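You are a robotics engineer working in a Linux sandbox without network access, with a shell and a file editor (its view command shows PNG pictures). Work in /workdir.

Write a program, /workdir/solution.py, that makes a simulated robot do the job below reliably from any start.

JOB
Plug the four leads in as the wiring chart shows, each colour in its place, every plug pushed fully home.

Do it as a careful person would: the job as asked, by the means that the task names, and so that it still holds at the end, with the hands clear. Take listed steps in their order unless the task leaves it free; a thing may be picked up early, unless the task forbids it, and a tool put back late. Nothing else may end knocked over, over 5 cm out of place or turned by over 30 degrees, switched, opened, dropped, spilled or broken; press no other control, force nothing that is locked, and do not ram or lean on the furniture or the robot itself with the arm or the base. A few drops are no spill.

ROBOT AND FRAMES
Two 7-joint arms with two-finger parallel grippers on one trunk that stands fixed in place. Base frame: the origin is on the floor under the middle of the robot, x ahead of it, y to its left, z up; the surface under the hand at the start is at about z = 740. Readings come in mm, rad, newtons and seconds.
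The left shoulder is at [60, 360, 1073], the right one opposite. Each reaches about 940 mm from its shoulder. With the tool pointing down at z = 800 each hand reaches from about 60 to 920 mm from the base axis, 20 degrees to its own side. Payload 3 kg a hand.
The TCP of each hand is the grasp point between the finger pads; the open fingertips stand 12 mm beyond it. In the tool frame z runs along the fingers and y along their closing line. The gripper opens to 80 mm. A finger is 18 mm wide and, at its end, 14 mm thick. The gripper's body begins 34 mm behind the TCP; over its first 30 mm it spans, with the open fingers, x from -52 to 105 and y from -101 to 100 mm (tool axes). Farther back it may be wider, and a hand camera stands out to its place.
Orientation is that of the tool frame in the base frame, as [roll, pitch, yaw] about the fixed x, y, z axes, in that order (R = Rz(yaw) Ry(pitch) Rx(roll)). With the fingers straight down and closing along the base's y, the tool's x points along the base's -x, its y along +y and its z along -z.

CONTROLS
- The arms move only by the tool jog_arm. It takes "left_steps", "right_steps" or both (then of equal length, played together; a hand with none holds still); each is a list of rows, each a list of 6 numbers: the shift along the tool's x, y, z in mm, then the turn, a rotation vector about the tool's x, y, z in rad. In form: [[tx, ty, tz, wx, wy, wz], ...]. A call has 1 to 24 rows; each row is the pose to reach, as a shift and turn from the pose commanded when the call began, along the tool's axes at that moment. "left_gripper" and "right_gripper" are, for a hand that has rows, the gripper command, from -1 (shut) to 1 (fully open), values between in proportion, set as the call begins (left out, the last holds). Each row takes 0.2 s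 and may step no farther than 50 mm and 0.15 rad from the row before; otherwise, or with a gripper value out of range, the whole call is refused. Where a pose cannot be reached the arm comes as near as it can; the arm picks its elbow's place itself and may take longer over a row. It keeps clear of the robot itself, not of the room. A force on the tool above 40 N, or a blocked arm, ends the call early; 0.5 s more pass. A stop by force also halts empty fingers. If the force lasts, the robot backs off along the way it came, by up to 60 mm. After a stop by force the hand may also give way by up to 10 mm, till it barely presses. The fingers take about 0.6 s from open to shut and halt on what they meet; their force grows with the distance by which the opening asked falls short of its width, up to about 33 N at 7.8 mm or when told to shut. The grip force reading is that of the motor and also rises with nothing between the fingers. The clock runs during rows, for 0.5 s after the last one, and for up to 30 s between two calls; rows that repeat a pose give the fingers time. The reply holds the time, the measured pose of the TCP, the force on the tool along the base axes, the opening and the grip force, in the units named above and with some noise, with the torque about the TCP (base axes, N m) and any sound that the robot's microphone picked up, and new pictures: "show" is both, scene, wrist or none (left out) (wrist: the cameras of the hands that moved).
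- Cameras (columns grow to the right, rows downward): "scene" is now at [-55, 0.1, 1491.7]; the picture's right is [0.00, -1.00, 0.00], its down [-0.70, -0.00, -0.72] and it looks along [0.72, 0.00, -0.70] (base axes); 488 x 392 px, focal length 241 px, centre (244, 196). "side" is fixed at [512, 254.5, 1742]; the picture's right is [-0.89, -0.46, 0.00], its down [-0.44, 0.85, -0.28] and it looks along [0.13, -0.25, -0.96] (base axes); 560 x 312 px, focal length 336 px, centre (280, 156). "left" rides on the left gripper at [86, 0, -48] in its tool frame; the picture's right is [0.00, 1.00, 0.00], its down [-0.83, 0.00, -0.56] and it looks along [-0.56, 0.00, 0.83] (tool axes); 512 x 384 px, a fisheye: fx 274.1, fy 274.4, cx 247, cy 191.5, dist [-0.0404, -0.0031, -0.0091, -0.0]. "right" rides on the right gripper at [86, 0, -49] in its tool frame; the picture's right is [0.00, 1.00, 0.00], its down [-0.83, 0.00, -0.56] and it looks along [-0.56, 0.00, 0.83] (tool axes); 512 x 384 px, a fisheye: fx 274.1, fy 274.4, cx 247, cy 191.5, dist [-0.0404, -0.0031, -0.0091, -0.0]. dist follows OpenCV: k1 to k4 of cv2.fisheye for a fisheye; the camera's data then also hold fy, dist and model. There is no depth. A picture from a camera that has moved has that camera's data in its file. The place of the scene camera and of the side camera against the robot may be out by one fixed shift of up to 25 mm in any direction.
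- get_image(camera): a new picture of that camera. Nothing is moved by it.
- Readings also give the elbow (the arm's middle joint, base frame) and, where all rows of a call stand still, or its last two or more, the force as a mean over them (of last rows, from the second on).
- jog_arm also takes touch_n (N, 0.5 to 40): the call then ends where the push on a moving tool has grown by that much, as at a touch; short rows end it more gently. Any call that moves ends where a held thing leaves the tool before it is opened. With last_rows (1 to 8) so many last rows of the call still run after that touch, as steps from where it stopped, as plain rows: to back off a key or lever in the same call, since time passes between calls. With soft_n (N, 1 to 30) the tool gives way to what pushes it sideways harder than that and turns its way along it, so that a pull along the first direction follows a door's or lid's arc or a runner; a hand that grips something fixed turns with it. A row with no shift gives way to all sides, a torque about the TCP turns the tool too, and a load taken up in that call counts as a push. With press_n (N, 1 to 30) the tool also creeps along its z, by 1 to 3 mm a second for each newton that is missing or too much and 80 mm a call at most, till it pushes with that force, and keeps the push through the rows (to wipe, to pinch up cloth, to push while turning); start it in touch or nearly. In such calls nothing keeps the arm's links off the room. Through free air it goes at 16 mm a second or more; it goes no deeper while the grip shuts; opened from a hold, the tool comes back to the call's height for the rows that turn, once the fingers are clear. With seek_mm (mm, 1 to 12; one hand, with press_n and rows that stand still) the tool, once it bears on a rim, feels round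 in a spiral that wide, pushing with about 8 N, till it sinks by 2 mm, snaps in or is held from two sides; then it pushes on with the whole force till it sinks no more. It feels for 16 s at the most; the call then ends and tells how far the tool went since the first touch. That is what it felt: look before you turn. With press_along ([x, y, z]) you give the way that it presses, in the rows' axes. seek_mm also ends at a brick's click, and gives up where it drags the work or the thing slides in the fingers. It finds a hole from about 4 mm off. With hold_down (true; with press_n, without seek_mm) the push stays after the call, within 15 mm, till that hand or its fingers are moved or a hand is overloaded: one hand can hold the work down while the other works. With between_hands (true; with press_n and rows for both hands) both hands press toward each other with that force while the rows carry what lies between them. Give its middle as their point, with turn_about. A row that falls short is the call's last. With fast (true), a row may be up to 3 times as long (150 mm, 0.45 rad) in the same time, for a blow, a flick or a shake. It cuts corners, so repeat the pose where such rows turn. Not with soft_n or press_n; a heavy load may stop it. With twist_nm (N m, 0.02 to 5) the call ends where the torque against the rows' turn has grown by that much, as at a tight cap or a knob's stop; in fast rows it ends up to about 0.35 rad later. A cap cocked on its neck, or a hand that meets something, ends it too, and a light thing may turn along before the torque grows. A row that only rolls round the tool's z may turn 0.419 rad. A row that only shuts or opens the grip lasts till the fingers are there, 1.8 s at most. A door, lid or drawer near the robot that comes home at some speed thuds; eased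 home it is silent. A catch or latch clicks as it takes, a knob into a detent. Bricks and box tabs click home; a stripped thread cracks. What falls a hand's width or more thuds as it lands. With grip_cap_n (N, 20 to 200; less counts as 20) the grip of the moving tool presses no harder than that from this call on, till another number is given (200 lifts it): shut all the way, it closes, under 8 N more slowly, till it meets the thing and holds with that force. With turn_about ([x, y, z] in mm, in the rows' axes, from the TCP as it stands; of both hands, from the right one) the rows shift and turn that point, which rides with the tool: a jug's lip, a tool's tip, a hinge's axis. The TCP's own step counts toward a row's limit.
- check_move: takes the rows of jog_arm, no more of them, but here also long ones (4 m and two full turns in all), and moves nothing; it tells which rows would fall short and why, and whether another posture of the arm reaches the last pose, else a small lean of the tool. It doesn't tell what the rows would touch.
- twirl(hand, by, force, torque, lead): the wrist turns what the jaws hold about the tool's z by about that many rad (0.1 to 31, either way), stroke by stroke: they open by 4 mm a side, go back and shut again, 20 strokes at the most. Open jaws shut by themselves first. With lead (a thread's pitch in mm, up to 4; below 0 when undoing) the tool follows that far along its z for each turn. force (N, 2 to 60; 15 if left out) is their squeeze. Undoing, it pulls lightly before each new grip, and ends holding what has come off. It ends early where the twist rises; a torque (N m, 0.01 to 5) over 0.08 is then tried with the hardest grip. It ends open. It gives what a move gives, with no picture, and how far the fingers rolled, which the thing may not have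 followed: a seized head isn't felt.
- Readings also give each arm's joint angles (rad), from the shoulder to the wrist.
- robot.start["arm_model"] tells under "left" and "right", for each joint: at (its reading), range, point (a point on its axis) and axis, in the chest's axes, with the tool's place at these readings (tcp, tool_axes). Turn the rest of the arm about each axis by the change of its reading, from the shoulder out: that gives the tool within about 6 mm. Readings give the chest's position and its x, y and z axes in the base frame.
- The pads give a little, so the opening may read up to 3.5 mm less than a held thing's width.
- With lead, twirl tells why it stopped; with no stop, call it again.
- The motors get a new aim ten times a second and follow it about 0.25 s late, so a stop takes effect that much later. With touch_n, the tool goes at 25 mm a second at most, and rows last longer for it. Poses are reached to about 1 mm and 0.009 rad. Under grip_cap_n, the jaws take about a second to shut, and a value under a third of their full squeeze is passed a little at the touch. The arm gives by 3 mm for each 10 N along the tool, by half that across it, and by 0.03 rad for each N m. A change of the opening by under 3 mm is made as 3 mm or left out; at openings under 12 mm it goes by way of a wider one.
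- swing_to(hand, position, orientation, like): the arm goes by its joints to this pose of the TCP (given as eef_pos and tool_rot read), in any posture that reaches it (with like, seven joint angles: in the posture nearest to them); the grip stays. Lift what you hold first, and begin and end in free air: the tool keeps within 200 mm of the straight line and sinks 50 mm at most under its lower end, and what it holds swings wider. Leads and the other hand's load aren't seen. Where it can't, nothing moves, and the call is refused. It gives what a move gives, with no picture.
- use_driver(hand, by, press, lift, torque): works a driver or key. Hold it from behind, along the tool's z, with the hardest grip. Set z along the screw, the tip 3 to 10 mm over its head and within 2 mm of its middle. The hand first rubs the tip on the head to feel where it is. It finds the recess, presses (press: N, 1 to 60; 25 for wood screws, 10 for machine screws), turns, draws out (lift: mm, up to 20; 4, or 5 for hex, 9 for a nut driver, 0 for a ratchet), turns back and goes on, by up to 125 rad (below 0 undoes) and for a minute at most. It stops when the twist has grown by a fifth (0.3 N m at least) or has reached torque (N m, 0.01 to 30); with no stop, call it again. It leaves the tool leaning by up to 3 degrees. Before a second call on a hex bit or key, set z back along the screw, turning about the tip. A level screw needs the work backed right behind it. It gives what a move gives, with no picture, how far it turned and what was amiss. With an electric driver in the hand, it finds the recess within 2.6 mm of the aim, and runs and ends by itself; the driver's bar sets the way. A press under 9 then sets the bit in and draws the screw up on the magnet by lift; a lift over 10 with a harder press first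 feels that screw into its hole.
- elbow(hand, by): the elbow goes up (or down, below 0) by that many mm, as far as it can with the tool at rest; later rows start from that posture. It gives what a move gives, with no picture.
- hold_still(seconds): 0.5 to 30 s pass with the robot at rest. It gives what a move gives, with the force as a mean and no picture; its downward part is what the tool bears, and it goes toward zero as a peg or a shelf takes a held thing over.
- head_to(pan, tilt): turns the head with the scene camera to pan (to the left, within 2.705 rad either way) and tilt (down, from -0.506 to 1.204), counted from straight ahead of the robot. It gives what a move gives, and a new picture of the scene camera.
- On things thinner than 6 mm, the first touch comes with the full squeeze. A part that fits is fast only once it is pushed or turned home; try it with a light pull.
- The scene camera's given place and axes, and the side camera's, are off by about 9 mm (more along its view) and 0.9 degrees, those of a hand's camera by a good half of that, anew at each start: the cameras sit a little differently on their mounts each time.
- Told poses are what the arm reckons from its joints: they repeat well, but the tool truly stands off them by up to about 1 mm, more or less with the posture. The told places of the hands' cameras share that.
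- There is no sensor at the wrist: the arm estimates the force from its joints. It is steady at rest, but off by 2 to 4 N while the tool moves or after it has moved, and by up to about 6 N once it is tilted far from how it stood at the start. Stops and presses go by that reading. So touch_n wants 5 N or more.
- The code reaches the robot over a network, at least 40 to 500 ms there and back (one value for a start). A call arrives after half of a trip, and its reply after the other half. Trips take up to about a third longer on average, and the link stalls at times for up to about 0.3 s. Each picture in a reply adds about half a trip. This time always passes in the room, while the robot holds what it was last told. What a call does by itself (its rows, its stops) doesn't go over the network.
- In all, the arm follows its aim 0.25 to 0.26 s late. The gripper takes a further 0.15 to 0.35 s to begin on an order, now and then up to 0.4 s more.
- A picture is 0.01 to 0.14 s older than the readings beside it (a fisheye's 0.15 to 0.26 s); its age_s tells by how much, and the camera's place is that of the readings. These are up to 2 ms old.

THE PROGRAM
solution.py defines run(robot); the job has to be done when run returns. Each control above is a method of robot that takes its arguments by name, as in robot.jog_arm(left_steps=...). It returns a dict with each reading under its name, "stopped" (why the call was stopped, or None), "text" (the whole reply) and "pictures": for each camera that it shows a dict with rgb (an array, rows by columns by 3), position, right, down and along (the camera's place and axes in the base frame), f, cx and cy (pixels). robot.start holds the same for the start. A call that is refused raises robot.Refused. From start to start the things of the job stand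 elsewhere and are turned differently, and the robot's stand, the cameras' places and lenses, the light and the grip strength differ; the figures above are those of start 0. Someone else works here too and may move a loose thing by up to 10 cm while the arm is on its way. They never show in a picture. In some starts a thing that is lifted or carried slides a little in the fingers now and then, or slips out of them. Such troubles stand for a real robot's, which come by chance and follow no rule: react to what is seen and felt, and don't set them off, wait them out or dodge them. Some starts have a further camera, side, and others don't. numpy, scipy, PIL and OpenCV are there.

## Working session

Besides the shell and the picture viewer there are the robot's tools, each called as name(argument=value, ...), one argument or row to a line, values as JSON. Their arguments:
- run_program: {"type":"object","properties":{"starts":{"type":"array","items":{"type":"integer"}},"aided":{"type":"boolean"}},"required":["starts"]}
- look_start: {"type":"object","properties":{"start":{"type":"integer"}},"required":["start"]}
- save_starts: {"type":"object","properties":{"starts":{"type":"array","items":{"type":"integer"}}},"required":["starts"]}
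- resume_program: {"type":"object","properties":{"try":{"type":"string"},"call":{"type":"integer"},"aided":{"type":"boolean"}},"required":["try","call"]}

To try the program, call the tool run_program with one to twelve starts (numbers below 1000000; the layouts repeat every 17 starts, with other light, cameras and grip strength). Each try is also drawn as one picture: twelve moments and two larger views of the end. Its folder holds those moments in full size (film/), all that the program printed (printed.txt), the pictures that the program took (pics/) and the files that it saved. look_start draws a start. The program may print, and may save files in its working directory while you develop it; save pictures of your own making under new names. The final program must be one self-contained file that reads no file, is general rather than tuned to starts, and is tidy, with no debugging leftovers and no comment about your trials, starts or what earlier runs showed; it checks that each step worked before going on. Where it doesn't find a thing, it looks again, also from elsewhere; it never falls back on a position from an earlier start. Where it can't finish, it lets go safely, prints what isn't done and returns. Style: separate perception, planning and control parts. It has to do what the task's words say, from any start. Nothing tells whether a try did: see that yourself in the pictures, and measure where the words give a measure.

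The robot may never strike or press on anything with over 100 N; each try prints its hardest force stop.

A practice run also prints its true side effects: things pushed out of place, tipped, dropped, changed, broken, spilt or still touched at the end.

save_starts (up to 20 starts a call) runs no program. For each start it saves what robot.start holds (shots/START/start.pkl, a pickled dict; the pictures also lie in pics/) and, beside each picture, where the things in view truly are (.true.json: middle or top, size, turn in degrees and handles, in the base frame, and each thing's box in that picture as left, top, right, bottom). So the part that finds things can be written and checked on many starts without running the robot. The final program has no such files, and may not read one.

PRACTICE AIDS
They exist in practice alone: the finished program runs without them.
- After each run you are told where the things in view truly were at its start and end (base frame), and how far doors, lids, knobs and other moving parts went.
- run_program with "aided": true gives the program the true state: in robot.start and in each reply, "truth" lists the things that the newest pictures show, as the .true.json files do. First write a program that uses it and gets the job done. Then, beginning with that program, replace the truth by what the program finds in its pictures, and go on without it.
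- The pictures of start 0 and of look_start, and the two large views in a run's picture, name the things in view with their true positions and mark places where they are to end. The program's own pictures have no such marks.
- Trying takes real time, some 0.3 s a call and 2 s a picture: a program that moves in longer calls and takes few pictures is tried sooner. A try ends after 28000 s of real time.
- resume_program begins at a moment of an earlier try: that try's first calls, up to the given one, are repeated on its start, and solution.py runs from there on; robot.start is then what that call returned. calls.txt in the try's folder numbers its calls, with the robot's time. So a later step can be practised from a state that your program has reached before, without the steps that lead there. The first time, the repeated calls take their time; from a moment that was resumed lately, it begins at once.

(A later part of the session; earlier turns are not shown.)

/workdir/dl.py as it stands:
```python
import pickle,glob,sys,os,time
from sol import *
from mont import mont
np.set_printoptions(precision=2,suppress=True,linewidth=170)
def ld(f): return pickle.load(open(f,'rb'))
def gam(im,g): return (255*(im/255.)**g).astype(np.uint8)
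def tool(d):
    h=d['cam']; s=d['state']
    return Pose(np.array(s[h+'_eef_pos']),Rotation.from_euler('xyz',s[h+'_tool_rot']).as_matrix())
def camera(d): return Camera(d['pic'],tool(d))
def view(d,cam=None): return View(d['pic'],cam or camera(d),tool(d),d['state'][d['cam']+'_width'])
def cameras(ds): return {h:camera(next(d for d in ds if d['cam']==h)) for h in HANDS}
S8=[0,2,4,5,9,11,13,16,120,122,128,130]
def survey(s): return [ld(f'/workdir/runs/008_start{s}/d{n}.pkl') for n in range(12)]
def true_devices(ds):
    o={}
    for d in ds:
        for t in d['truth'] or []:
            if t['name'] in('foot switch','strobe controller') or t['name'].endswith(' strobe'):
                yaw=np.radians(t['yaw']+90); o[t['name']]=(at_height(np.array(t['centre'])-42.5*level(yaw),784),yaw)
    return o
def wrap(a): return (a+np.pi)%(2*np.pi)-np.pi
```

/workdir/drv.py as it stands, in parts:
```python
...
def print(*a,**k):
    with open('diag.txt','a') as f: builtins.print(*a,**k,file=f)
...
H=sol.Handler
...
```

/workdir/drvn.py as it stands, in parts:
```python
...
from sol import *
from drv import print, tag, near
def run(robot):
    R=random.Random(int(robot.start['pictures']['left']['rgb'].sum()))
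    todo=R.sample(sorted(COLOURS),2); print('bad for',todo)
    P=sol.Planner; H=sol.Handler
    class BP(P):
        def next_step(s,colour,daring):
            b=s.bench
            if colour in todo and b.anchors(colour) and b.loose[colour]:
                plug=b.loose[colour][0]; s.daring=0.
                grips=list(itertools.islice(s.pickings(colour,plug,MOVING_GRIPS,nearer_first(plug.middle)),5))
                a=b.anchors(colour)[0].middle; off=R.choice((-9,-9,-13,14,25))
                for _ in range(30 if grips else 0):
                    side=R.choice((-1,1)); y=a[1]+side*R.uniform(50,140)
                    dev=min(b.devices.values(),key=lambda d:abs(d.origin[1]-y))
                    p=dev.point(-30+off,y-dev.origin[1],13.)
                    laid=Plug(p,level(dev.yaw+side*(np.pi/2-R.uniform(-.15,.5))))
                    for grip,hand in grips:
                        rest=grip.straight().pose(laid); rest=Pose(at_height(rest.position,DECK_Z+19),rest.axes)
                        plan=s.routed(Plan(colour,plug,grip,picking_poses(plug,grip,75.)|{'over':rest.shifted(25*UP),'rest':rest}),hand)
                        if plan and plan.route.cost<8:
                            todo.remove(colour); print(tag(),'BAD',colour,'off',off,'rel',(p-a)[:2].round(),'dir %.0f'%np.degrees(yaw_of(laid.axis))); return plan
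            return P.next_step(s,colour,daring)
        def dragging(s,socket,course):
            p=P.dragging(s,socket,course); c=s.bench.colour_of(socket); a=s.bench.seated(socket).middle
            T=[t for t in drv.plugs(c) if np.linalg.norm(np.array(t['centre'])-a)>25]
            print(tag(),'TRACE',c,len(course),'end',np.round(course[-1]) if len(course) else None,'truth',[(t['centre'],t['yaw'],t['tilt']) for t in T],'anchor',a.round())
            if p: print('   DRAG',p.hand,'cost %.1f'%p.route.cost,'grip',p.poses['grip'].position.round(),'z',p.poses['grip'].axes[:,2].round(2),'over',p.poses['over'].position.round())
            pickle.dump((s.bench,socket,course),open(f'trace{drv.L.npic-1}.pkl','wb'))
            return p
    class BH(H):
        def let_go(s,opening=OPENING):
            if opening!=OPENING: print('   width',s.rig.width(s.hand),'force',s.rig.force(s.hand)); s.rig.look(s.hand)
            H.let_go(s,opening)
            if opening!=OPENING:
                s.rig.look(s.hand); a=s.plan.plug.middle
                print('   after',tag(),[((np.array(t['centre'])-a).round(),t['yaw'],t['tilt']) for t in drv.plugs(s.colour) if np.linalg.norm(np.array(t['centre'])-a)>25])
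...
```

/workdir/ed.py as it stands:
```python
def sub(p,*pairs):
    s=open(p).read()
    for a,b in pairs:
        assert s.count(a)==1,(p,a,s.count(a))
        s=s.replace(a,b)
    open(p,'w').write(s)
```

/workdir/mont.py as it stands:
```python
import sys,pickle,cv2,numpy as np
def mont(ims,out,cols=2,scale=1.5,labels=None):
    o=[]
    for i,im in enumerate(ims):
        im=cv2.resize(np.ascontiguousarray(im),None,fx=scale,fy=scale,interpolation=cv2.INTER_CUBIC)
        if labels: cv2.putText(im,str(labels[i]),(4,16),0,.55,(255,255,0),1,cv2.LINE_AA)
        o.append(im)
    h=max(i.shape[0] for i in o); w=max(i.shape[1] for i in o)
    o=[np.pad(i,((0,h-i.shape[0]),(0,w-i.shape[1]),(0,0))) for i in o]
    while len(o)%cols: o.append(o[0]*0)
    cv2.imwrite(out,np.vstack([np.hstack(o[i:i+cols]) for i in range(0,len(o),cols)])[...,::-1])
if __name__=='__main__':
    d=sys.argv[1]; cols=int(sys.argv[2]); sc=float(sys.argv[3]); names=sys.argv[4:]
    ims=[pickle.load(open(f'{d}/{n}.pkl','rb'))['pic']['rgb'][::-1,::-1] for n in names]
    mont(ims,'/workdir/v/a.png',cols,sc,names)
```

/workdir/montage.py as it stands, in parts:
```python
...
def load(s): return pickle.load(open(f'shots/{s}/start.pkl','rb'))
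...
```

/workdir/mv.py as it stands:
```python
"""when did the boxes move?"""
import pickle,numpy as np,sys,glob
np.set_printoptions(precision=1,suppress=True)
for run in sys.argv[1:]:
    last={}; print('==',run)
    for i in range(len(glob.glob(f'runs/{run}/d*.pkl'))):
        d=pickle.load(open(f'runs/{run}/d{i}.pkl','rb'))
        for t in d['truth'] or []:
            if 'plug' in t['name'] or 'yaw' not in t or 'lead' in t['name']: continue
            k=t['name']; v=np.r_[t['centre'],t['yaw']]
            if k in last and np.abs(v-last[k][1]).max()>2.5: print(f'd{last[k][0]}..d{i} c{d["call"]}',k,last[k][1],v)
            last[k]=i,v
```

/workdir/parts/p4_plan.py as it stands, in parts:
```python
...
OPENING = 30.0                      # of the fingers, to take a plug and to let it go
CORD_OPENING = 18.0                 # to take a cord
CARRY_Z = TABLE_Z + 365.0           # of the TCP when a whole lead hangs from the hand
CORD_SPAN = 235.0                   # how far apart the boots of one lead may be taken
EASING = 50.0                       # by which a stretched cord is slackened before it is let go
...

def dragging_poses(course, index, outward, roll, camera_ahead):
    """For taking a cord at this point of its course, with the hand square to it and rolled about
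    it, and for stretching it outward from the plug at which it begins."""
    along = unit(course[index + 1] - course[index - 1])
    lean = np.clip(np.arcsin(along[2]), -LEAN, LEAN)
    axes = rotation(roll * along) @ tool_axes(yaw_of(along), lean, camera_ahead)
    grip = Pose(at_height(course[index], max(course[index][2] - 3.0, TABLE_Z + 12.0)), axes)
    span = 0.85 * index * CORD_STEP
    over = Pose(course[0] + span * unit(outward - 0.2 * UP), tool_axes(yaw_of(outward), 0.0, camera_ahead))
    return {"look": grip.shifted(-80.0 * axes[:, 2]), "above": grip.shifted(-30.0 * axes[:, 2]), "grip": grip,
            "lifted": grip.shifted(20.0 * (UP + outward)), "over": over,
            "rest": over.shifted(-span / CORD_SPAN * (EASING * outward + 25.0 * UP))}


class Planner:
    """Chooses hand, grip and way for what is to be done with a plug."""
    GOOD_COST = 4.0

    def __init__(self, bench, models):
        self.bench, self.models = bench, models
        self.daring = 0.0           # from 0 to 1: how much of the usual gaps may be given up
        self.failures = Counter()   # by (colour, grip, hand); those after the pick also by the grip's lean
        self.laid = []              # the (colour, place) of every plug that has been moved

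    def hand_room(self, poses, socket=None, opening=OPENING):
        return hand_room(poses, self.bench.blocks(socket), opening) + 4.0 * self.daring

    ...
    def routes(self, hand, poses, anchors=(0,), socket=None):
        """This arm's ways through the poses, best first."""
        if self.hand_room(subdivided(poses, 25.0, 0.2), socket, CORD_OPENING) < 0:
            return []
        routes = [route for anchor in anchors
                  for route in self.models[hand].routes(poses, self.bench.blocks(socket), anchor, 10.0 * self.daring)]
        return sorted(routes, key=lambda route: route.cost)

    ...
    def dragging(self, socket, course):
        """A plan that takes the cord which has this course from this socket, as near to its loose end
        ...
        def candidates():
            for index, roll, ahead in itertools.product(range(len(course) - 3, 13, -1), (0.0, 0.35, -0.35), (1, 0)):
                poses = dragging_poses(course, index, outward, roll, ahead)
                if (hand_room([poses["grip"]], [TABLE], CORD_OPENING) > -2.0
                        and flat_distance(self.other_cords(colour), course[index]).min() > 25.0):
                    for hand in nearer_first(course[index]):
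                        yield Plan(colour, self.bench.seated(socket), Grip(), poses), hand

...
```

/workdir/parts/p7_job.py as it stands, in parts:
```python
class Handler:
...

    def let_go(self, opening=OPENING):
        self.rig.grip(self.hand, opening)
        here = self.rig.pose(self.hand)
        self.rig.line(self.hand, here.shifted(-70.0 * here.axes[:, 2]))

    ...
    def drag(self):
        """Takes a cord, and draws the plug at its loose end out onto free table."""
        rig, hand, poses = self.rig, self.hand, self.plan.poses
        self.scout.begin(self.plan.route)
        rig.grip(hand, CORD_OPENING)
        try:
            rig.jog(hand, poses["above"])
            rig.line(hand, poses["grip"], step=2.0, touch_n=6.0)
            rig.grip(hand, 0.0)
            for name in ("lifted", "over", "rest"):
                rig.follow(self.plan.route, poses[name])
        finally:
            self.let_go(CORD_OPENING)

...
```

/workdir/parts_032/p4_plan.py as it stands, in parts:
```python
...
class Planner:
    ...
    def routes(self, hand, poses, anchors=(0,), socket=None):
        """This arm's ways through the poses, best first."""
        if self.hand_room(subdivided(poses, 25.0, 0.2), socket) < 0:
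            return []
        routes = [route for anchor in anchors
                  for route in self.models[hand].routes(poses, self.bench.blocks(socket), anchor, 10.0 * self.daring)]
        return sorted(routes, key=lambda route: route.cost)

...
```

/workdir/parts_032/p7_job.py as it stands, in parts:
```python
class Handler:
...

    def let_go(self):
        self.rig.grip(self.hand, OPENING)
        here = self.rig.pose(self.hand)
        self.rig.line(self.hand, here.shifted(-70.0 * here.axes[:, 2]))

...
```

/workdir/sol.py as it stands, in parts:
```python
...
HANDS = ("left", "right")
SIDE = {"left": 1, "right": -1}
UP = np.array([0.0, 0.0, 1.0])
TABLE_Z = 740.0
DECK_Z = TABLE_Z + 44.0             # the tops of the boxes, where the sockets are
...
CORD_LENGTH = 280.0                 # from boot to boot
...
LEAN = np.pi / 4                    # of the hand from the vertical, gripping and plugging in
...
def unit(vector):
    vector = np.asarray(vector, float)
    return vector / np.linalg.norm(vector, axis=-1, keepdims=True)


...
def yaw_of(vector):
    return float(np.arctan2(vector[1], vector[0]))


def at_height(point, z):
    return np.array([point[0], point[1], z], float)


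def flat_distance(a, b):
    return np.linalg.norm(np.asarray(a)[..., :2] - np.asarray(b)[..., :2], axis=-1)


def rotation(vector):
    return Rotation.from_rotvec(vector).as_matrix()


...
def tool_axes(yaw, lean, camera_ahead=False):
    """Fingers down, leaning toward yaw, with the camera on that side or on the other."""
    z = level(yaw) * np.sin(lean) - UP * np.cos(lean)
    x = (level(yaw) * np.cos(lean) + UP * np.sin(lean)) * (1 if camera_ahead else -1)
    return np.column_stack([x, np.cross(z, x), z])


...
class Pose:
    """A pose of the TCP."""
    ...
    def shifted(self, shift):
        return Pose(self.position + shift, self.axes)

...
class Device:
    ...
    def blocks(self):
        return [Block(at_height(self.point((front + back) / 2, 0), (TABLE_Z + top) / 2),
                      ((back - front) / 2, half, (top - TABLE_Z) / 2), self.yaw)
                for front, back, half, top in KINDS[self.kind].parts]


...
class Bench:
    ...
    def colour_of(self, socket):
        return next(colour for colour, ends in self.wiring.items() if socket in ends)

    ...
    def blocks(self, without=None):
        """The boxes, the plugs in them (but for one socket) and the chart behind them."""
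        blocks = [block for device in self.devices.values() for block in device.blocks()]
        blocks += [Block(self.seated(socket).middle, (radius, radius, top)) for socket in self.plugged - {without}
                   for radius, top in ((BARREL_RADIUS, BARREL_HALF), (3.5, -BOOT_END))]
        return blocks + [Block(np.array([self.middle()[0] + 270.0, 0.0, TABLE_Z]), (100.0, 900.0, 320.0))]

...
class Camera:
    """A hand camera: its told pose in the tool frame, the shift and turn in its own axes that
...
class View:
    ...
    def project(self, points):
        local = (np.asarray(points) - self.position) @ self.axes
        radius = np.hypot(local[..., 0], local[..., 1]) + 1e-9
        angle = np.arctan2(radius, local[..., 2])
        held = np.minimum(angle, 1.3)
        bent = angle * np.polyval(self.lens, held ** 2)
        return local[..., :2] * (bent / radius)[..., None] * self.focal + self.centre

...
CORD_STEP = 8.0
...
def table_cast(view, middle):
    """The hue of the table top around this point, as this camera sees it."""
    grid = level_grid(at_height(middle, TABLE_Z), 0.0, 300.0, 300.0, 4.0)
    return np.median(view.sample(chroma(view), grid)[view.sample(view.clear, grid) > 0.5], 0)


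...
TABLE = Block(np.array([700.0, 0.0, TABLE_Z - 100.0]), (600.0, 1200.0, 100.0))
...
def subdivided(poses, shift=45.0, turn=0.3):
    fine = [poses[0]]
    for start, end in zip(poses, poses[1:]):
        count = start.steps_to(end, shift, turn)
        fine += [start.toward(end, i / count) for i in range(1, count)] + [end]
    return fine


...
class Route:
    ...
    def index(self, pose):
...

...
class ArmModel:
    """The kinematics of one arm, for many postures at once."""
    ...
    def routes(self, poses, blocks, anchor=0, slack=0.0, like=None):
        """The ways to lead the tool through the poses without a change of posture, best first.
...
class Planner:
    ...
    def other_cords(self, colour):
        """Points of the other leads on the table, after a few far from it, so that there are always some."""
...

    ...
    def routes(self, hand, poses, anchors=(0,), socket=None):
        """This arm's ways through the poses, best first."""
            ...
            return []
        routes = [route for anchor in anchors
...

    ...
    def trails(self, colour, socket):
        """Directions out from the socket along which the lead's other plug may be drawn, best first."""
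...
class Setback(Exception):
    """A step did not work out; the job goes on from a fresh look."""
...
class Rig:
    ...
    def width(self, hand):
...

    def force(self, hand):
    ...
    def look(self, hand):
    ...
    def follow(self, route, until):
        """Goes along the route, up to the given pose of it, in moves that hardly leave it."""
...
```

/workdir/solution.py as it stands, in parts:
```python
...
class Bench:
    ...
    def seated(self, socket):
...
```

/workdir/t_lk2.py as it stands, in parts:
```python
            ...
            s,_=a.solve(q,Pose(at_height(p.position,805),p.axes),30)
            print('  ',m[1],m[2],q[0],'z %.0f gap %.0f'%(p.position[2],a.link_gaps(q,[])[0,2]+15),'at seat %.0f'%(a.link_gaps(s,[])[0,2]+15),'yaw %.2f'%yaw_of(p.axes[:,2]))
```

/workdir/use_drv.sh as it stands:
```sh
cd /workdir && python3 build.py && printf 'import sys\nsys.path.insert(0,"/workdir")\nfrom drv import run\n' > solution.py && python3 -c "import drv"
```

```bash
cd /workdir && grep -vE "heights|wiring" runs/034_start16/diag.txt | sed 's/skew //; s/array//; s/daring/d/' | cut -c1-210 | tail -60; python3 mv.py 034_start16
```

```text
   end [c304 d66] [753.0, 159.0, 792.0] 1
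[c304 d66] GREEN lean 0.79 0.00 ('STROBE 2', 'LINK') left cost 1.2 yaw -0.15 d 0.0 t 593.2
   aim [c315 d68] err along 1.7 across -0.3 up 0.0 yaw 0 tilt 90
   sight [c335 d72] theta 46.3 true tilt 1 centre err [1.1 0.7 1.4] socket err [ 2.4 -1.2] w 12.9
   enter calls 3 True depth 17.6
   push [c340 d72] from 17.6 to 27.9 calls 2 True [-3.1  4.5 19.6]
   end [c343 d73] [783.0, -105.0, 792.0] 1
[c347 d74] GREEN lean -0.79 0.00 ('move', False, ([-199.,  -29.])) right cost 0.1 yaw -0.35 d 0.0 t 670.8
   aim [c360 d76] err along -0.9 across -0.9 up 0.0 yaw 0 tilt 90 rel [-89. -35.] dir 144
[c374 d77] GREEN lean 0.79 0.25 ('STROBE 3', 'IN') right cost 1.3 yaw 0.30 d 0.0 t 723.5
   aim [c382 d79] err along 2.5 across 0.9 up 0.0 yaw 2 tilt 89 rel [-142.  -30.] dir 148
   sight [c396 d82] theta 47.4 true tilt 1 centre err [ 1.6 -0.   2.1] socket err [ 0.9 -0.6] w 13.3
   enter calls 3 True depth 15.2
   push [c401 d82] from 15.2 to 27.8 calls 2 True [-4.1 -1.4 21. ]
   end [c404 d83] [821.0, -207.0, 792.0] 0
No plug can be taken where it lies.
[c414 d86] TRACE YELLOW 36 end [788. 414. 804.] truth [([762.0, 381.0, 791.0], 130.0, 90)] anchor [789. 464. 803.]
   DRAG left cost 0.8 grip [860. 392. 809.] z [ 0.64 -0.31 -0.7 ] over [649. 464. 802.]
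   width 0.0 force [-1.7  1.9  2.3]
   after [c428 d88] [(([-161., -154.,  -55.]), -17.0, 81), (array([-58.,  18.,  -6.]), 7.0, 22)]
[c433 d89] YELLOW lean -0.30 -0.40 ('move', False, ([-193.,   42.])) left cost 0.7 yaw -0.71 d 0.0 t 844.1
   aim [c441 d91] err along -1.4 across -0.3 up 1.0 yaw -6 tilt 81 rel [-159. -144.] dir -101
[c458 d92] YELLOW lean 0.79 0.00 ('CONTROL', 'PEDAL') left cost 1.2 yaw -0.15 d 0.0 t 893.5
   aim [c467 d94] err along 2.1 across -0.7 up 0.0 yaw 1 tilt 90 rel [-252.  -28.] dir 168
   sight [c481 d97] theta 45.3 true tilt 1 centre err [1.5 1.5 1.3] socket err [ 3.2 -1.1] w 12.9
   enter calls 3 True depth 17.4
   push [c486 d97] from 17.4 to 28.5 calls 2 True [-1.2 -0.4 21.5]
   end [c489 d98] [758.0, 358.0, 792.0] 0
[c515 d107] YELLOW lean -0.30 0.40 ('move', False, ([-184.,  -34.])) left cost 1.3 yaw 0.18 d 0.0 t 990.6
[c528 d112] Setback: the YELLOW plug is not where it was
[c541 d117] YELLOW lean -0.30 0.00 ('move', True, ([-184.,  -34.])) left cost 0.3 yaw 0.18 d 0.0 t 1034.8
[c553 d122] Setback: the YELLOW plug is not where it was
[c553 d122] YELLOW lean 0.00 0.40 ('move', False, ([-216.,   16.])) left cost 0.2 yaw 3.14 d 0.0 t 1053.6
[c565 d127] Setback: the YELLOW plug is not where it was
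[c565 d127] YELLOW lean 0.79 0.00 ('PEDAL', 'OUT') left cost 1.0 yaw -0.15 d 0.0 t 1071.9
[c580 d132] Setback: the left hand fell short of its goal
[c580 d132] YELLOW lean 0.79 0.25 ('PEDAL', 'OUT') left cost 1.0 yaw -0.15 d 0.0 t 1095.3
   aim [c596 d137] err along 3.0 across 1.8 up 50.0 yaw -46 tilt 21 rel [-41. 131.] dir -37
[c599 d137] Setback: stopped in row 1 (left hand): the force on the tool passed its limit at 53 N (the readings are from after the stop); the commanded pose is now the measured one
[c599 d137] YELLOW lean 0.79 -0.25 ('PEDAL', 'OUT') left cost 0.4 yaw 0.60 d 0.0 t 1122.2
[c614 d142] Setback: the YELLOW plug is not where it was
No plug can be taken where it lies.
[c656 d157] TRACE YELLOW 36 end [835. 582. 766.] truth [([798.0, 534.0, 778.0], -40.0, 89)] anchor [761. 357. 803.]
   DRAG left cost 0.4 grip [800. 548. 803.] z [ 0.11 -0.57 -0.81] over [581. 357. 794.]
   width 2.2 force [0.3 0.6 1.1]
   after [c672 d159] [(([-127.,   32.,  -26.]), 79.0, 90)]
[c676 d160] YELLOW lean 0.79 0.00 ('PEDAL', 'OUT') left cost 3.4 yaw -0.15 d 0.0 t 1264.5
[c682 d162] Setback: the YELLOW plug is not where it was
[c685 d163] YELLOW lean 0.79 0.00 ('PEDAL', 'OUT') left cost 3.3 yaw -0.15 d 0.0 t 1282.2
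[c692 d165] Setback: the YELLOW plug is not where it was
[c695 d166] YELLOW lean 0.79 0.25 ('PEDAL', 'OUT') left cost 0.9 yaw -0.15 d 0.0 t 1301.2
   aim [c704 d168] err along -0.8 across 0.3 up 10.5 yaw -0 tilt 90 rel [-136.   34.] dir -11
[c709 d168] Setback: the fingers missed the YELLOW plug
[c713 d169] YELLOW lean 0.79 -0.25 ('PEDAL', 'OUT') left cost 3.9 yaw -0.15 d 0.0 t 1333.2
[c719 d171] Setback: the YELLOW plug is not where it was
[c722 d172] YELLOW lean 0.79 -0.25 ('PEDAL', 'OUT') left cost 3.9 yaw -0.15 d 0.0 t 1351.1
[c728 d174] Setback: the YELLOW plug is not where it was
[c731 d175] YELLOW lean 0.67 0.00 ('PEDAL', 'OUT') left cost 0.6 yaw -0.15 d 0.0 t 1369.1
STOP the YELLOW plug is not where it was
DONE 7 t 1380.5 calls 737 pics 178
== 034_start16
d86..d87 c425 foot switch [830. 466. 768. -87.] [ 768.  451.  791. -128.]
d137..d138 c606 foot switch [ 769.  452.  791. -128.] [ 815.  488.  777. -123.]
d157..d158 c669 foot switch [ 815.  488.  777. -123.] [666. 426. 777. 134.]
d158..d159 c672 foot switch [666. 426. 777. 134.] [666. 426. 777. 167.]
```

```bash
cd /workdir && cat > t_c2.py <<'E'
import sys,pickle,numpy as np,cv2
from PIL import Image
from dl import *
def views_of(run,ns):
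    ds=[pickle.load(open(f'runs/{run}/d{n}.pkl','rb')) for n in ns]
    m=pickle.load(open(f'runs/{run}/mounts.pkl','rb')); out=[]
    cams={}
    for n in range(10):
        d=pickle.load(open(f'runs/{run}/d{n}.pkl','rb'))
        if d['cam'] not in cams:
            st=d['state']; h=d['cam']; c=Camera(d['pic'],Pose(np.array(st[f'{h}_eef_pos']),Rotation.from_euler('xyz',st[f'{h}_tool_rot']).as_matrix()))
            v=view(d,c); c.cast=table_cast(v,np.array([560,SIDE[h]*300.,DECK_Z])); c.mount=m[h]; cams[h]=c
    return [view(d,cams[d['cam']]) for d in ds]
if __name__=='__main__':
    run,n=sys.argv[1],int(sys.argv[2])
    b,sock,course=pickle.load(open(f'runs/{run}/trace{n}.pkl','rb')); print(course[::2])
    vs=views_of(run,range(n-3,n+3)); ims=[]
    for i,v in enumerate(vs):
        im=v.rgb.copy()
        if i<4:
            for p in v.project(course): cv2.circle(im,tuple(int(x) for x in p),1,(255,0,255),-1)
        ims.append(im)
    Image.fromarray(np.vstack([np.hstack(ims[:3]),np.hstack(ims[3:])])).save('v/a.png')
E
python3 t_c2.py 034_start16 86; sed -n '/^41[4-9] \|^42[0-9] /p' runs/034_start16/log.txt | cut -c1-200
```

```text
[[789.06 463.85 830.  ]
 [787.59 462.37 845.7 ]
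 [792.07 459.66 860.47]
 [802.25 451.21 869.19]
 [812.27 439.79 873.78]
 [821.91 427.27 871.88]
 [831.83 416.12 866.56]
 [842.12 406.21 859.37]
 [851.25 398.95 848.63]
 [857.58 392.83 835.27]
 [860.54 391.71 819.67]
 [858.79 393.71 804.05]
 [855.48 395.59 788.59]
 [846.56 399.26 776.32]
 [832.61 406.13 775.53]
 [819.46 412.48 782.05]
 [805.87 417.33 788.79]
 [793.77 415.65 798.9 ]]
414 get_image left d86
415 swing_to l t=811.3 p=[724.5, 493.8, 973.3] F=[1.6, 2.0, 0.4] w=79.5 q=[-1.28  0.84  1.22  1.87 -0.93  0.77 -1.96] dq=0.03  
416 swing_to l t=813.9 p=[708.5, 417.4, 1024.7] F=[2.1, 1.6, 0.8] w=79.5 q=[-1.46  0.95  1.37  2.12 -1.16  0.31 -3.14] dq=0.01  
417 swing_to l t=815.8 p=[808.5, 417.2, 864.5] F=[3.7, 0.9, 0.9] w=79.5 q=[-0.97  1.18  0.92  1.69 -1.12  0.13 -3.26] dq=0.02  
418 jog_arm l t=817.7 p=[808.3, 416.8, 864.6] F=[3.0, 1.1, 0.7] w=18.1 q=[-0.96  1.17  0.92  1.69 -1.12  0.13 -3.26]  {'left_gripper': -0.55} 
419 jog_arm l t=819.4 p=[840.5, 401.8, 829.8] F=[1.3, 0.4, 0.9] w=18.1 q=[-0.85  1.29  0.9   1.51 -1.11  0.15 -3.31]   
420 jog_arm l t=823.2 p=[860.4, 392.4, 808.6] F=[1.9, 1.2, 1.0] w=18.1 q=[-0.79  1.37  0.9   1.4  -1.09  0.17 -3.35]  {'touch_n': 6.0} 
421 jog_arm l t=824.5 p=[860.3, 392.5, 808.7] F=[1.7, 1.2, 1.1] w=0.0 q=[-0.79  1.37  0.9   1.4  -1.09  0.17 -3.35]  {'left_gripper': -1.0} 
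422 swing_to l t=825.7 p=[839.8, 392.0, 828.6] F=[2.0, 1.5, 1.6] w=0.0 q=[-0.84  1.29  0.89  1.51 -1.15  0.14 -3.26] dq=0.01  
423 swing_to l t=828.4 p=[649.3, 463.5, 802.2] F=[2.0, 1.2, 2.6] w=0.0 q=[-0.94  0.79  0.79  1.97 -0.84  0.74 -2.79] dq=0.02  
424 swing_to l t=829.7 p=[679.1, 462.7, 786.5] F=[-1.7, 1.9, 2.3] w=0.0 q=[-0.87  0.88  0.75  1.84 -0.84  0.78 -2.8 ] dq=0.02  
425 get_image left d87
426 jog_arm l t=832.5 p=[679.9, 463.9, 786.9] F=[0.3, 1.6, 0.8] w=18.1 q=[-0.87  0.88  0.75  1.84 -0.84  0.78 -2.8 ]  {'left_gripper': -0.55} 
427 jog_arm l t=834.1 p=[679.2, 464.1, 857.0] F=[1.6, 1.7, -1.3] w=18.1 q=[-0.94  0.75  0.85  1.88 -0.74  0.86 -2.85]   
428 get_image left d88
429 swing_to l t=837.8 p=[621.6, 524.4, 930.9] F=[0.8, 1.4, 0.5] w=18.1 q=[-0.89  0.44  0.67  1.94 -0.4   1.04 -1.57] dq=0.05  
```

View /workdir/v/a.png

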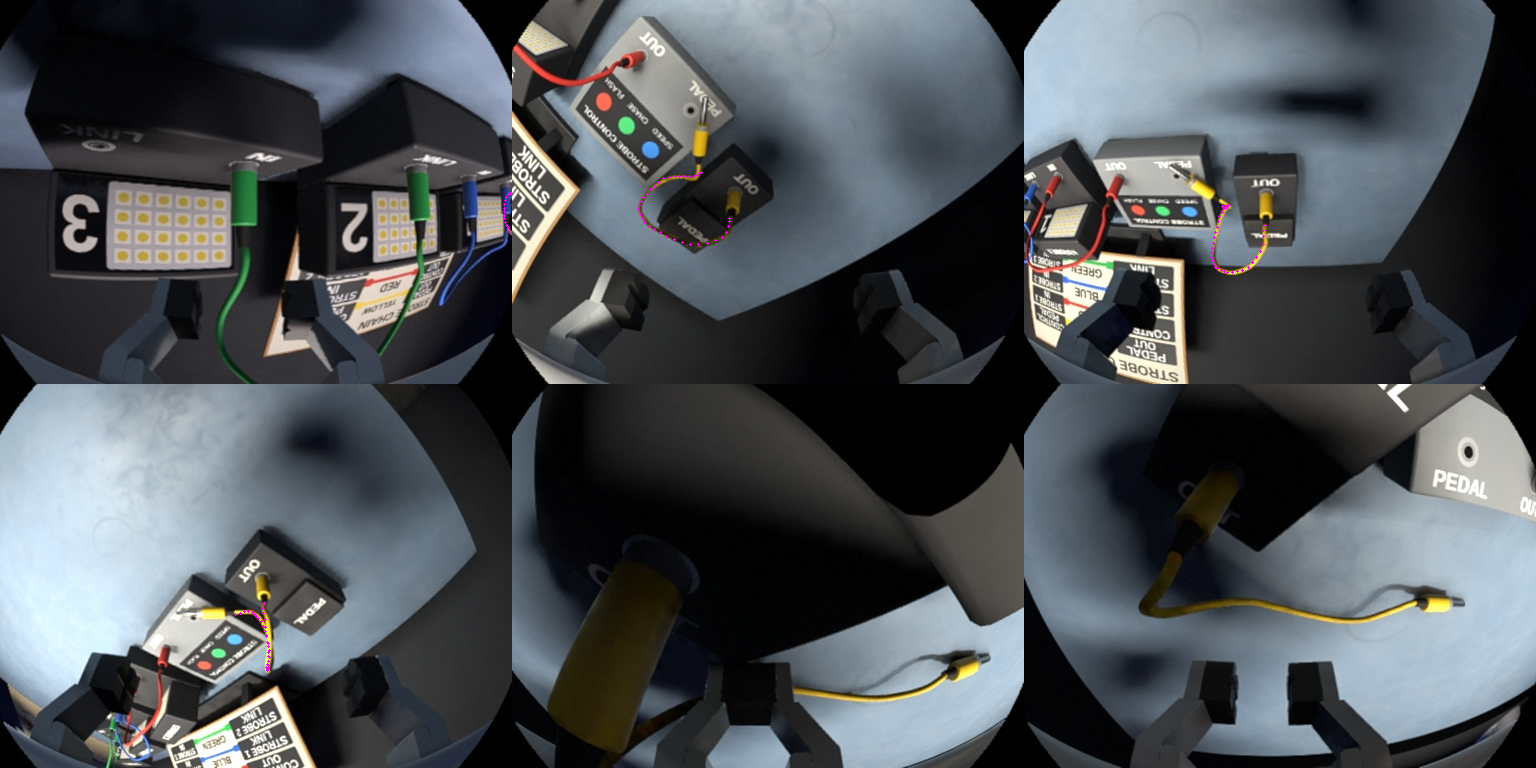

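```bash
cd /workdir && python3 - <<'E'
from ed import sub
s=open('parts/p4_plan.py').read()
a=s.index('def dragging_poses'); b=s.index('class Planner')
s=s[:a]+'''def dragging_poses(course, index, outward, roll):
    """For taking a cord at this point of its course, with the hand square to it and rolled about
    it, and for leading it high over the plug at which it begins and outward from there."""
    along, span = unit(course[index + 1] - course[index - 1]), 0.85 * index * CORD_STEP
    axes = rotation(roll * along) @ tool_axes(yaw_of(along), np.clip(np.arcsin(along[2]), -LEAN, LEAN), True)
    grip = Pose(at_height(course[index], max(course[index][2] - 3.0, TABLE_Z + 12.0)), axes)
    over = Pose(course[0] + span * unit(outward - 0.2 * UP), tool_axes(yaw_of(outward), 0.0, True))
    return {"look": grip.shifted(-80.0 * axes[:, 2]), "above": grip.shifted(-30.0 * axes[:, 2]), "grip": grip,
            "lifted": Pose(course[0] + 0.9 * span * unit(unit(grip.position - course[0]) + 1.5 * UP), axes),
            "turned": Pose(course[0] + 0.9 * span * unit(outward + UP), over.axes),
            "over": over, "rest": over.shifted(-span / CORD_SPAN * (EASING * outward + 25.0 * UP))}


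'''+s[b:]
open('parts/p4_plan.py','w').write(s)
sub('parts/p4_plan.py',
 ("CORD_OPENING = 18.0                 # to take a cord\n",""),
 ("socket, CORD_OPENING) < 0:","socket) < 0:"),
 ('''            for index, roll, ahead in itertools.product(range(len(course) - 3, 13, -1), (0.0, 0.35, -0.35), (1, 0)):
                poses = dragging_poses(course, index, outward, roll, ahead)
                if (hand_room([poses["grip"]], [TABLE], CORD_OPENING) > -2.0''','''            for index, roll in itertools.product(range(len(course) - 3, 13, -1), (0.0, 0.35, -0.35)):
                poses = dragging_poses(course, index, outward, roll)
                if (hand_room([poses["grip"]], [TABLE], OPENING) > -2.0'''),
 ('''    def hand_room(self, poses, socket=None, opening=OPENING):
        return hand_room(poses, self.bench.blocks(socket), opening) + 4.0 * self.daring''','''    def hand_room(self, poses, socket):
        return hand_room(poses, self.bench.blocks(socket), OPENING) + 4.0 * self.daring'''))
sub('parts/p7_job.py',
 ("        rig.grip(hand, CORD_OPENING)\n","        rig.grip(hand, OPENING)\n"),
 ('''            for name in ("lifted", "over", "rest"):
                rig.follow(self.plan.route, poses[name])
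        finally:
            self.let_go(CORD_OPENING)''','''            for name in ("lifted", "turned", "over", "rest"):
                if rig.width(hand) < 1.0:
                    raise Setback(f"the fingers do not hold the {self.colour} cord")
                rig.follow(self.plan.route, poses[name])
        finally:
            self.let_go()'''),
 ('''    def let_go(self, opening=OPENING):
        self.rig.grip(self.hand, opening)''','''    def let_go(self):
        self.rig.grip(self.hand, OPENING)'''))
sub('drvn.py',('''        def let_go(s,opening=OPENING):
            if opening!=OPENING: print('   width',s.rig.width(s.hand),'force',s.rig.force(s.hand)); s.rig.look(s.hand)
            H.let_go(s,opening)
            if opening!=OPENING:''','''        def let_go(s):
            dr='turned' in s.plan.poses
            if dr: print('   width',s.rig.width(s.hand),'force',s.rig.force(s.hand)); s.rig.look(s.hand)
            H.let_go(s)
            if dr:'''))
E
python3 build.py x; python3 t_cord.py | tail -8; cat > t_c3.py <<'E'
import glob,pickle,time,sys
from dl import *
for f in sorted(glob.glob(sys.argv[1]+'/trace*.pkl')):
    b,sock,course=pickle.load(open(f,'rb')); st=pickle.load(open(f.rsplit('/',1)[0]+'/start.pkl','rb'))
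    P=Planner(b,{h:ArmModel(st,h) for h in HANDS}); t=time.time(); p=P.dragging(sock,course)
    print(f,sock,round(time.time()-t,1),end=' ')
    if p:
        i=np.linalg.norm(course-p.poses['grip'].position,axis=1).argmin()
        print(p.hand,'%.1f'%p.route.cost,'idx',i,'z',p.poses['grip'].axes[:,2].round(2),[(k,(v.position-course[0]).round().astype(int).tolist()) for k,v in p.poses.items() if k in('grip','lifted','rest')])
    else: print(None)
E
python3 t_c3.py 'runs/034*'; grep -h "passed its limit" runs/034_start{4,9,15}/log.txt | cut -c1-260
```

```text
0.31128907203674316 right 0.3721731326166854
look [ 602.1  -203.24  846.87] [ 0.64  0.35 -0.68] [-0.49 -0.49 -0.72]
above [ 634.11 -185.7   812.7 ] [ 0.64  0.35 -0.68] [-0.49 -0.49 -0.72]
grip [ 653.31 -175.18  792.2 ] [ 0.64  0.35 -0.68] [-0.49 -0.49 -0.72]
lifted [ 647.94 -171.25  913.27] [ 0.64  0.35 -0.68] [-0.49 -0.49 -0.72]
turned [ 628.31 -213.75  907.89] [-0.  0. -1.] [-1.  0.  0.]
over [ 586.18 -213.75  806.  ] [-0.  0. -1.] [-1.  0.  0.]
rest [ 612.22 -213.75  792.97] [-0.  0. -1.] [-1.  0.  0.]
runs/034_start0/trace80.pkl ('CONTROL', 'OUT') 0.4 left 0.3 idx 16 z [ 0.71  0.   -0.71] [('grip', [-8, -54, -27]), ('lifted', [-9, -63, 75]), ('rest', [-81, 21, -33])]
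runs/034_start11/trace88.pkl ('STROBE 1', 'IN') 0.9 left 0.3 idx 23 z [ 0.65 -0.33 -0.69] [('grip', [85, 76, -8]), ('lifted', [60, 54, 115]), ('rest', [-120, 0, -47])]
runs/034_start11/trace93.pkl ('STROBE 1', 'LINK') 0.4 left 0.3 idx 15 z [ 0.65 -0.35 -0.67] [('grip', [-27, -48, -28]), ('lifted', [-29, -52, 70]), ('rest', [-78, 0, -31])]
runs/034_start16/trace157.pkl ('CONTROL', 'PEDAL') 1.2 left 0.4 idx 27 z [ 0.11 -0.57 -0.81] [('grip', [40, 191, -27]), ('lifted', [20, 95, 134]), ('rest', [-141, 0, -56])]
runs/034_start16/trace86.pkl ('PEDAL', 'OUT') 1.4 None
runs/034_start5/trace93.pkl ('CONTROL', 'OUT') 0.8 left 0.6 idx 22 z [ 0.08 -0.73 -0.68] [('grip', [-3, 100, -11]), ('lifted', [-2, 78, 110]), ('rest', [-115, 0, -45])]
runs/034_start5/trace98.pkl ('STROBE 2', 'LINK') 1.1 left 0.3 idx 21 z [ 0.52 -0.4  -0.75] [('grip', [-28, -52, -22]), ('lifted', [-38, -72, 100]), ('rest', [-110, 0, -43])]
254 jog_arm r t=462.8 p=[537.3, -412.4, 754.7] F=[0.4, 1.0, -0.1] w=30.2 q=[-0.71  0.62  0.33  2.36 -1.38 -0.04 -2.62]  {'touch_n': 6.0} ['stopped in row 11 (right hand): the force on the tool passed its limit at 40 N (the readings are from after the stop); th
104 jog_arm r t=182.8 p=[723.5, -193.3, 805.1] F=[-1.2, -2.7, 0.8] w=13.3 q=[-0.7   1.21  1.04  2.   -2.71  1.08  2.04]  {'press_n': 21.0} ['stopped in row 8 (right hand): the force on the tool passed its limit at 40 N (the readings are from after the stop); t
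360 jog_arm l t=661.2 p=[629.1, 246.9, 754.5] F=[-1.8, -1.5, 0.0] w=30.1 q=[-0.97  1.23  1.07  2.08 -1.72  0.74 -2.43]  {'touch_n': 6.0} ['stopped in row 11 (left hand): the force on the tool passed its limit at 40 N (the readings are from after the stop); the
201 jog_arm l t=304.0 p=[634.2, -113.3, 754.1] F=[-0.7, 0.6, -0.6] w=13.2 q=[ 0.68  0.96  0.    1.55 -0.07  0.33  0.13]  {'left_gripper': -1.0} ['stopped in row 1 (left hand): the force on the tool passed its limit at 40 N (the readings are from after the stop
```

```bash
cd /workdir && python3 - <<'E'
from ed import sub
sub('parts/p4_plan.py',
 ('''def dragging_poses(course, index, outward, roll):
    """For taking a cord at this point of its course, with the hand square to it and rolled about
    it, and for leading it high over the plug at which it begins and outward from there."""''',
  '''def dragging_poses(course, index, outward, most_lean, roll):
    """For taking a cord at this point of its course, with the hand nearly square to it and rolled
    about it, and for leading it high over the plug at which it begins and outward from there."""'''),
 ("    axes = rotation(roll * along) @ tool_axes(yaw_of(along), np.clip(np.arcsin(along[2]), -LEAN, LEAN), True)\n",
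  "    lean = np.clip(np.arcsin(along[2]), -most_lean, most_lean)\n    axes = rotation(roll * along) @ tool_axes(yaw_of(along), lean, True)\n"),
 ('''            for index, roll in itertools.product(range(len(course) - 3, 13, -1), (0.0, 0.35, -0.35)):
                poses = dragging_poses(course, index, outward, roll)
''','''            for index, most_lean, roll in itertools.product(range(len(course) - 3, 11, -1), (LEAN, 0.35),
                                                            (0.0, 0.35, -0.35)):
                poses = dragging_poses(course, index, outward, most_lean, roll)
'''))
E
python3 build.py x; python3 t_cord.py | tail -8; python3 t_c3.py 'runs/034*'
```

```text
0.5988378524780273 right 0.3721731326166854
look [ 602.1  -203.24  846.87] [ 0.64  0.35 -0.68] [-0.49 -0.49 -0.72]
above [ 634.11 -185.7   812.7 ] [ 0.64  0.35 -0.68] [-0.49 -0.49 -0.72]
grip [ 653.31 -175.18  792.2 ] [ 0.64  0.35 -0.68] [-0.49 -0.49 -0.72]
lifted [ 647.94 -171.25  913.27] [ 0.64  0.35 -0.68] [-0.49 -0.49 -0.72]
turned [ 628.31 -213.75  907.89] [-0.  0. -1.] [-1.  0.  0.]
over [ 586.18 -213.75  806.  ] [-0.  0. -1.] [-1.  0.  0.]
rest [ 612.22 -213.75  792.97] [-0.  0. -1.] [-1.  0.  0.]
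runs/034_start0/trace80.pkl ('CONTROL', 'OUT') 0.9 left 0.3 idx 16 z [ 0.71  0.   -0.71] [('grip', [-8, -54, -27]), ('lifted', [-9, -63, 75]), ('rest', [-81, 21, -33])]
runs/034_start11/trace88.pkl ('STROBE 1', 'IN') 1.6 left 0.3 idx 23 z [ 0.65 -0.33 -0.69] [('grip', [85, 76, -8]), ('lifted', [60, 54, 115]), ('rest', [-120, 0, -47])]
runs/034_start11/trace93.pkl ('STROBE 1', 'LINK') 0.8 left 0.3 idx 15 z [ 0.65 -0.35 -0.67] [('grip', [-27, -48, -28]), ('lifted', [-29, -52, 70]), ('rest', [-78, 0, -31])]
runs/034_start16/trace157.pkl ('CONTROL', 'PEDAL') 2.1 left 0.5 idx 28 z [ 0.06 -0.45 -0.89] [('grip', [43, 197, -31]), ('lifted', [22, 99, 138]), ('rest', [-146, 0, -58])]
runs/034_start16/trace86.pkl ('PEDAL', 'OUT') 3.5 None
runs/034_start5/trace93.pkl ('CONTROL', 'OUT') 1.5 left 0.6 idx 22 z [ 0.08 -0.73 -0.68] [('grip', [-3, 100, -11]), ('lifted', [-2, 78, 110]), ('rest', [-115, 0, -45])]
runs/034_start5/trace98.pkl ('STROBE 2', 'LINK') 1.6 left 0.3 idx 24 z [ 0.36 -0.29 -0.89] [('grip', [-31, -32, -35]), ('lifted', [-68, -70, 110]), ('rest', [-125, 0, -49])]
```

```bash
cd /workdir && cat > t_c4.py <<'E'
import glob,pickle,time,sys
from dl import *
f=sys.argv[1]
b,sock,course=pickle.load(open(f,'rb')); st=pickle.load(open(f.rsplit('/',1)[0]+'/start.pkl','rb'))
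P=Planner(b,{h:ArmModel(st,h) for h in HANDS}); out=P.trails(b.colour_of(sock),sock)[0]; print(out)
for i in range(28,9,-2):
    for ml in (LEAN,0.35):
        poses=dragging_poses(course,i,out,ml,0.0); L=list(poses.values())
        print(i,ml.__round__(2),'yaw %.2f'%yaw_of(course[i+1]-course[i-1]),'room',[round(P.hand_room(subdivided([a,c],25.,.2),None)) for a,c in zip(L,L[1:])],'cords %.0f'%flat_distance(P.other_cords(b.colour_of(sock)),course[i]).min(),[len(P.models[h].routes(L,b.blocks(),1)) for h in HANDS],[len(P.models['left'].routes([p],b.blocks())) for p in L])
E
python3 t_c4.py runs/034_start16/trace86.pkl
```

```text
[-1.  0.  0.]
28 0.79 yaw 2.74 room [-6, -16, -16, -4, 101, 65] cords 926 [0, 0] [0, 0, 0, 0, 39, 38, 38]
28 0.35 yaw 2.74 room [-6, -16, -16, -4, 101, 65] cords 926 [0, 0] [0, 0, 0, 0, 39, 38, 38]
26 0.79 yaw 2.68 room [-5, -19, -19, 43, 94, 58] cords 936 [39, 0] [39, 39, 39, 39, 39, 38, 38]
26 0.35 yaw 2.68 room [-6, -20, -20, 39, 94, 58] cords 936 [40, 0] [40, 40, 40, 40, 39, 38, 38]
24 0.79 yaw 2.52 room [-12, -23, -21, 44, 88, 51] cords 943 [0, 0] [32, 32, 0, 36, 39, 38, 38]
24 0.35 yaw 2.52 room [2, -14, -14, 29, 88, 51] cords 943 [41, 0] [39, 41, 41, 40, 39, 38, 38]
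22 0.79 yaw 2.62 room [4, -18, -18, 59, 80, 45] cords 945 [32, 0] [33, 32, 33, 37, 39, 38, 38]
22 0.35 yaw 2.62 room [12, -8, -8, 44, 80, 45] cords 945 [40, 0] [40, 40, 40, 40, 39, 38, 38]
20 0.79 yaw 0.34 room [-88, -55, -35, -14, 72, 42] cords 945 [0, 0] [0, 0, 0, 0, 39, 38, 38]
20 0.35 yaw 0.34 room [-60, -43, -34, -13, 72, 42] cords 945 [0, 0] [0, 0, 0, 0, 39, 38, 38]
18 0.79 yaw -0.76 room [-87, -62, -46, -20, 62, 34] cords 943 [0, 0] [0, 0, 0, 0, 39, 38, 38]
18 0.35 yaw -0.76 room [-45, -33, -25, 1, 62, 34] cords 943 [0, 0] [0, 0, 0, 0, 39, 38, 38]
16 0.79 yaw -0.65 room [-83, -55, -38, -10, 50, 24] cords 940 [0, 0] [0, 0, 0, 0, 39, 38, 38]
16 0.35 yaw -0.65 room [-37, -23, -15, 13, 50, 24] cords 940 [0, 0] [0, 0, 0, 0, 39, 38, 38]
14 0.79 yaw -0.77 room [-51, -32, -21, 6, 39, 17] cords 935 [0, 0] [0, 0, 0, 0, 39, 38, 38]
14 0.35 yaw -0.77 room [-30, -17, -10, 16, 39, 17] cords 935 [0, 0] [0, 0, 0, 0, 39, 38, 38]
12 0.79 yaw -0.77 room [-32, -16, -6, 16, 31, 14] cords 930 [0, 0] [0, 0, 0, 0, 39, 38, 38]
12 0.35 yaw -0.77 room [-19, -7, 0, 23, 31, 14] cords 930 [0, 0] [0, 0, 0, 0, 39, 38, 38]
10 0.79 yaw -0.91 room [4, 11, 15, 33, 26, 16] cords 926 [0, 0] [0, 10, 11, 16, 39, 38, 38]
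10 0.35 yaw -0.91 room [4, 11, 15, 33, 26, 16] cords 926 [0, 0] [0, 10, 11, 16, 39, 38, 38]
```

```bash
cd /workdir && python3 - <<'E'
from ed import sub
s=open('parts/p4_plan.py').read()
a=s.index('def dragging_poses'); b=s.index('class Planner')
s=s[:a]+'''def dragging_poses(course, index, outward, roll, camera_ahead):
    """For taking a cord at this point of its course, with the hand nearly square to it and rolled
    about it, and for leading it high over the plug at which it begins and outward from there."""
    along, length = unit(course[index + 1] - course[index - 1]), index * CORD_STEP
    axes = rotation(roll * along) @ tool_axes(yaw_of(along), LEAN * along[2], camera_ahead)
    grip = Pose(at_height(course[index], max(course[index][2] - 3.0, TABLE_Z + 12.0)), axes)
    upright = tool_axes(yaw_of(outward), 0.0, camera_ahead)
    stretched = unit(length * outward + 0.7 * (CORD_LENGTH - length - 100.0) * UP)
    return {"look": grip.shifted(-80.0 * axes[:, 2]), "above": grip.shifted(-30.0 * axes[:, 2]), "grip": grip,
            "lifted": Pose(course[0] + 0.75 * length * unit(unit(grip.position - course[0]) + 1.5 * UP), axes),
            "turned": Pose(course[0] + 0.75 * length * unit(outward + UP), upright),
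            "over": Pose(course[0] + 0.85 * length * stretched, upright),
            "rest": Pose(course[0] + 0.7 * length * stretched, upright)}


'''+s[b:]
open('parts/p4_plan.py','w').write(s)
sub('parts/p4_plan.py',
 ('''            for index, most_lean, roll in itertools.product(range(len(course) - 3, 11, -1), (LEAN, 0.35),
                                                            (0.0, 0.35, -0.35)):
                poses = dragging_poses(course, index, outward, most_lean, roll)
''','''            indices = range(len(course) - 3, 11, -1)
            for index, ahead, roll in itertools.product(indices, (True, False), (0.0, 0.35, -0.35)):
                poses = dragging_poses(course, index, outward, roll, ahead)
'''))
sub('t_c3.py',("'idx',i,","'idx',i,'ahead',p.poses['rest'].axes[0,0]<0,"))
E
python3 build.py x; python3 t_cord.py | tail -8; python3 t_c3.py 'runs/034*'
```

```text
0.6333498954772949 right 0.3007255345996336
look [ 607.06 -206.17  845.75] [ 0.56  0.34 -0.76] [-0.47 -0.62 -0.63]
above [ 634.82 -188.92  807.9 ] [ 0.56  0.34 -0.76] [-0.47 -0.62 -0.63]
grip [ 651.47 -178.57  785.19] [ 0.56  0.34 -0.76] [-0.47 -0.62 -0.63]
lifted [ 642.73 -172.96  915.46] [ 0.56  0.34 -0.76] [-0.47 -0.62 -0.63]
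turned [ 625.59 -213.75  910.61] [-0.  0. -1.] [-1.  0.  0.]
over [ 578.06 -213.75  846.52] [-0.  0. -1.] [-1.  0.  0.]
rest [ 600.68 -213.75  843.61] [-0.  0. -1.] [-1.  0.  0.]
runs/034_start0/trace80.pkl ('CONTROL', 'OUT') 1.0 left 0.2 idx 16 ahead True z [ 0.6  0.  -0.8] [('grip', [-8, -54, -27]), ('lifted', [-9, -61, 73]), ('rest', [-84, 21, 25])]
runs/034_start11/trace88.pkl ('STROBE 1', 'IN') 1.4 left 0.2 idx 24 ahead True z [ 0.43 -0.32 -0.84] [('grip', [81, 80, -14]), ('lifted', [60, 59, 117]), ('rest', [-134, 0, -6])]
runs/034_start11/trace93.pkl ('STROBE 1', 'LINK') 0.9 left 0.2 idx 15 ahead True z [ 0.59 -0.28 -0.76] [('grip', [-27, -48, -28]), ('lifted', [-28, -51, 69]), ('rest', [-79, 0, 28])]
runs/034_start16/trace157.pkl ('CONTROL', 'PEDAL') 2.2 left 0.4 idx 27 ahead True z [ 0.15 -0.47 -0.87] [('grip', [40, 191, -27]), ('lifted', [19, 93, 131]), ('rest', [-150, 0, -18])]
runs/034_start16/trace86.pkl ('PEDAL', 'OUT') 2.9 left 0.6 idx 14 ahead False z [-0.03  0.5  -0.87] [('grip', [53, -58, 26]), ('lifted', [26, -29, 74]), ('rest', [-72, 0, 31])]
runs/034_start5/trace93.pkl ('CONTROL', 'OUT') 1.6 left 0.3 idx 21 ahead True z [-0.04 -0.65 -0.76] [('grip', [-1, 96, -4]), ('lifted', [-1, 71, 104]), ('rest', [-117, 0, 6])]
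runs/034_start5/trace98.pkl ('STROBE 2', 'LINK') 1.5 left 0.3 idx 24 ahead True z [ 0.36 -0.32 -0.87] [('grip', [-31, -32, -35]), ('lifted', [-67, -69, 107]), ('rest', [-134, 0, -6])]
```

```bash
cd /workdir && python3 - <<'E'
from ed import sub
sub('drvn.py',
 ("    P=sol.Planner; H=sol.Handler\n","    P=sol.Planner; H=sol.Handler; force=set()\n"),
 ("            b=s.bench\n            if colour in todo","            b=s.bench\n            if colour in force: return None\n            if colour in todo"),
 ("todo.remove(colour); print","todo.remove(colour); force.add(colour); print"),
 ("a=s.bench.seated(socket).middle\n","a=s.bench.seated(socket).middle; force.discard(c)\n"),
 ("R.choice((-9,-9,-13,14,25))","R.choice((-9,-9,14,25,25))"))
E
bash use_drv.sh && sed -i 's/from drv import/from drvn import/' solution.py && python3 -c "import drvn"
```

```text
(no output)
```

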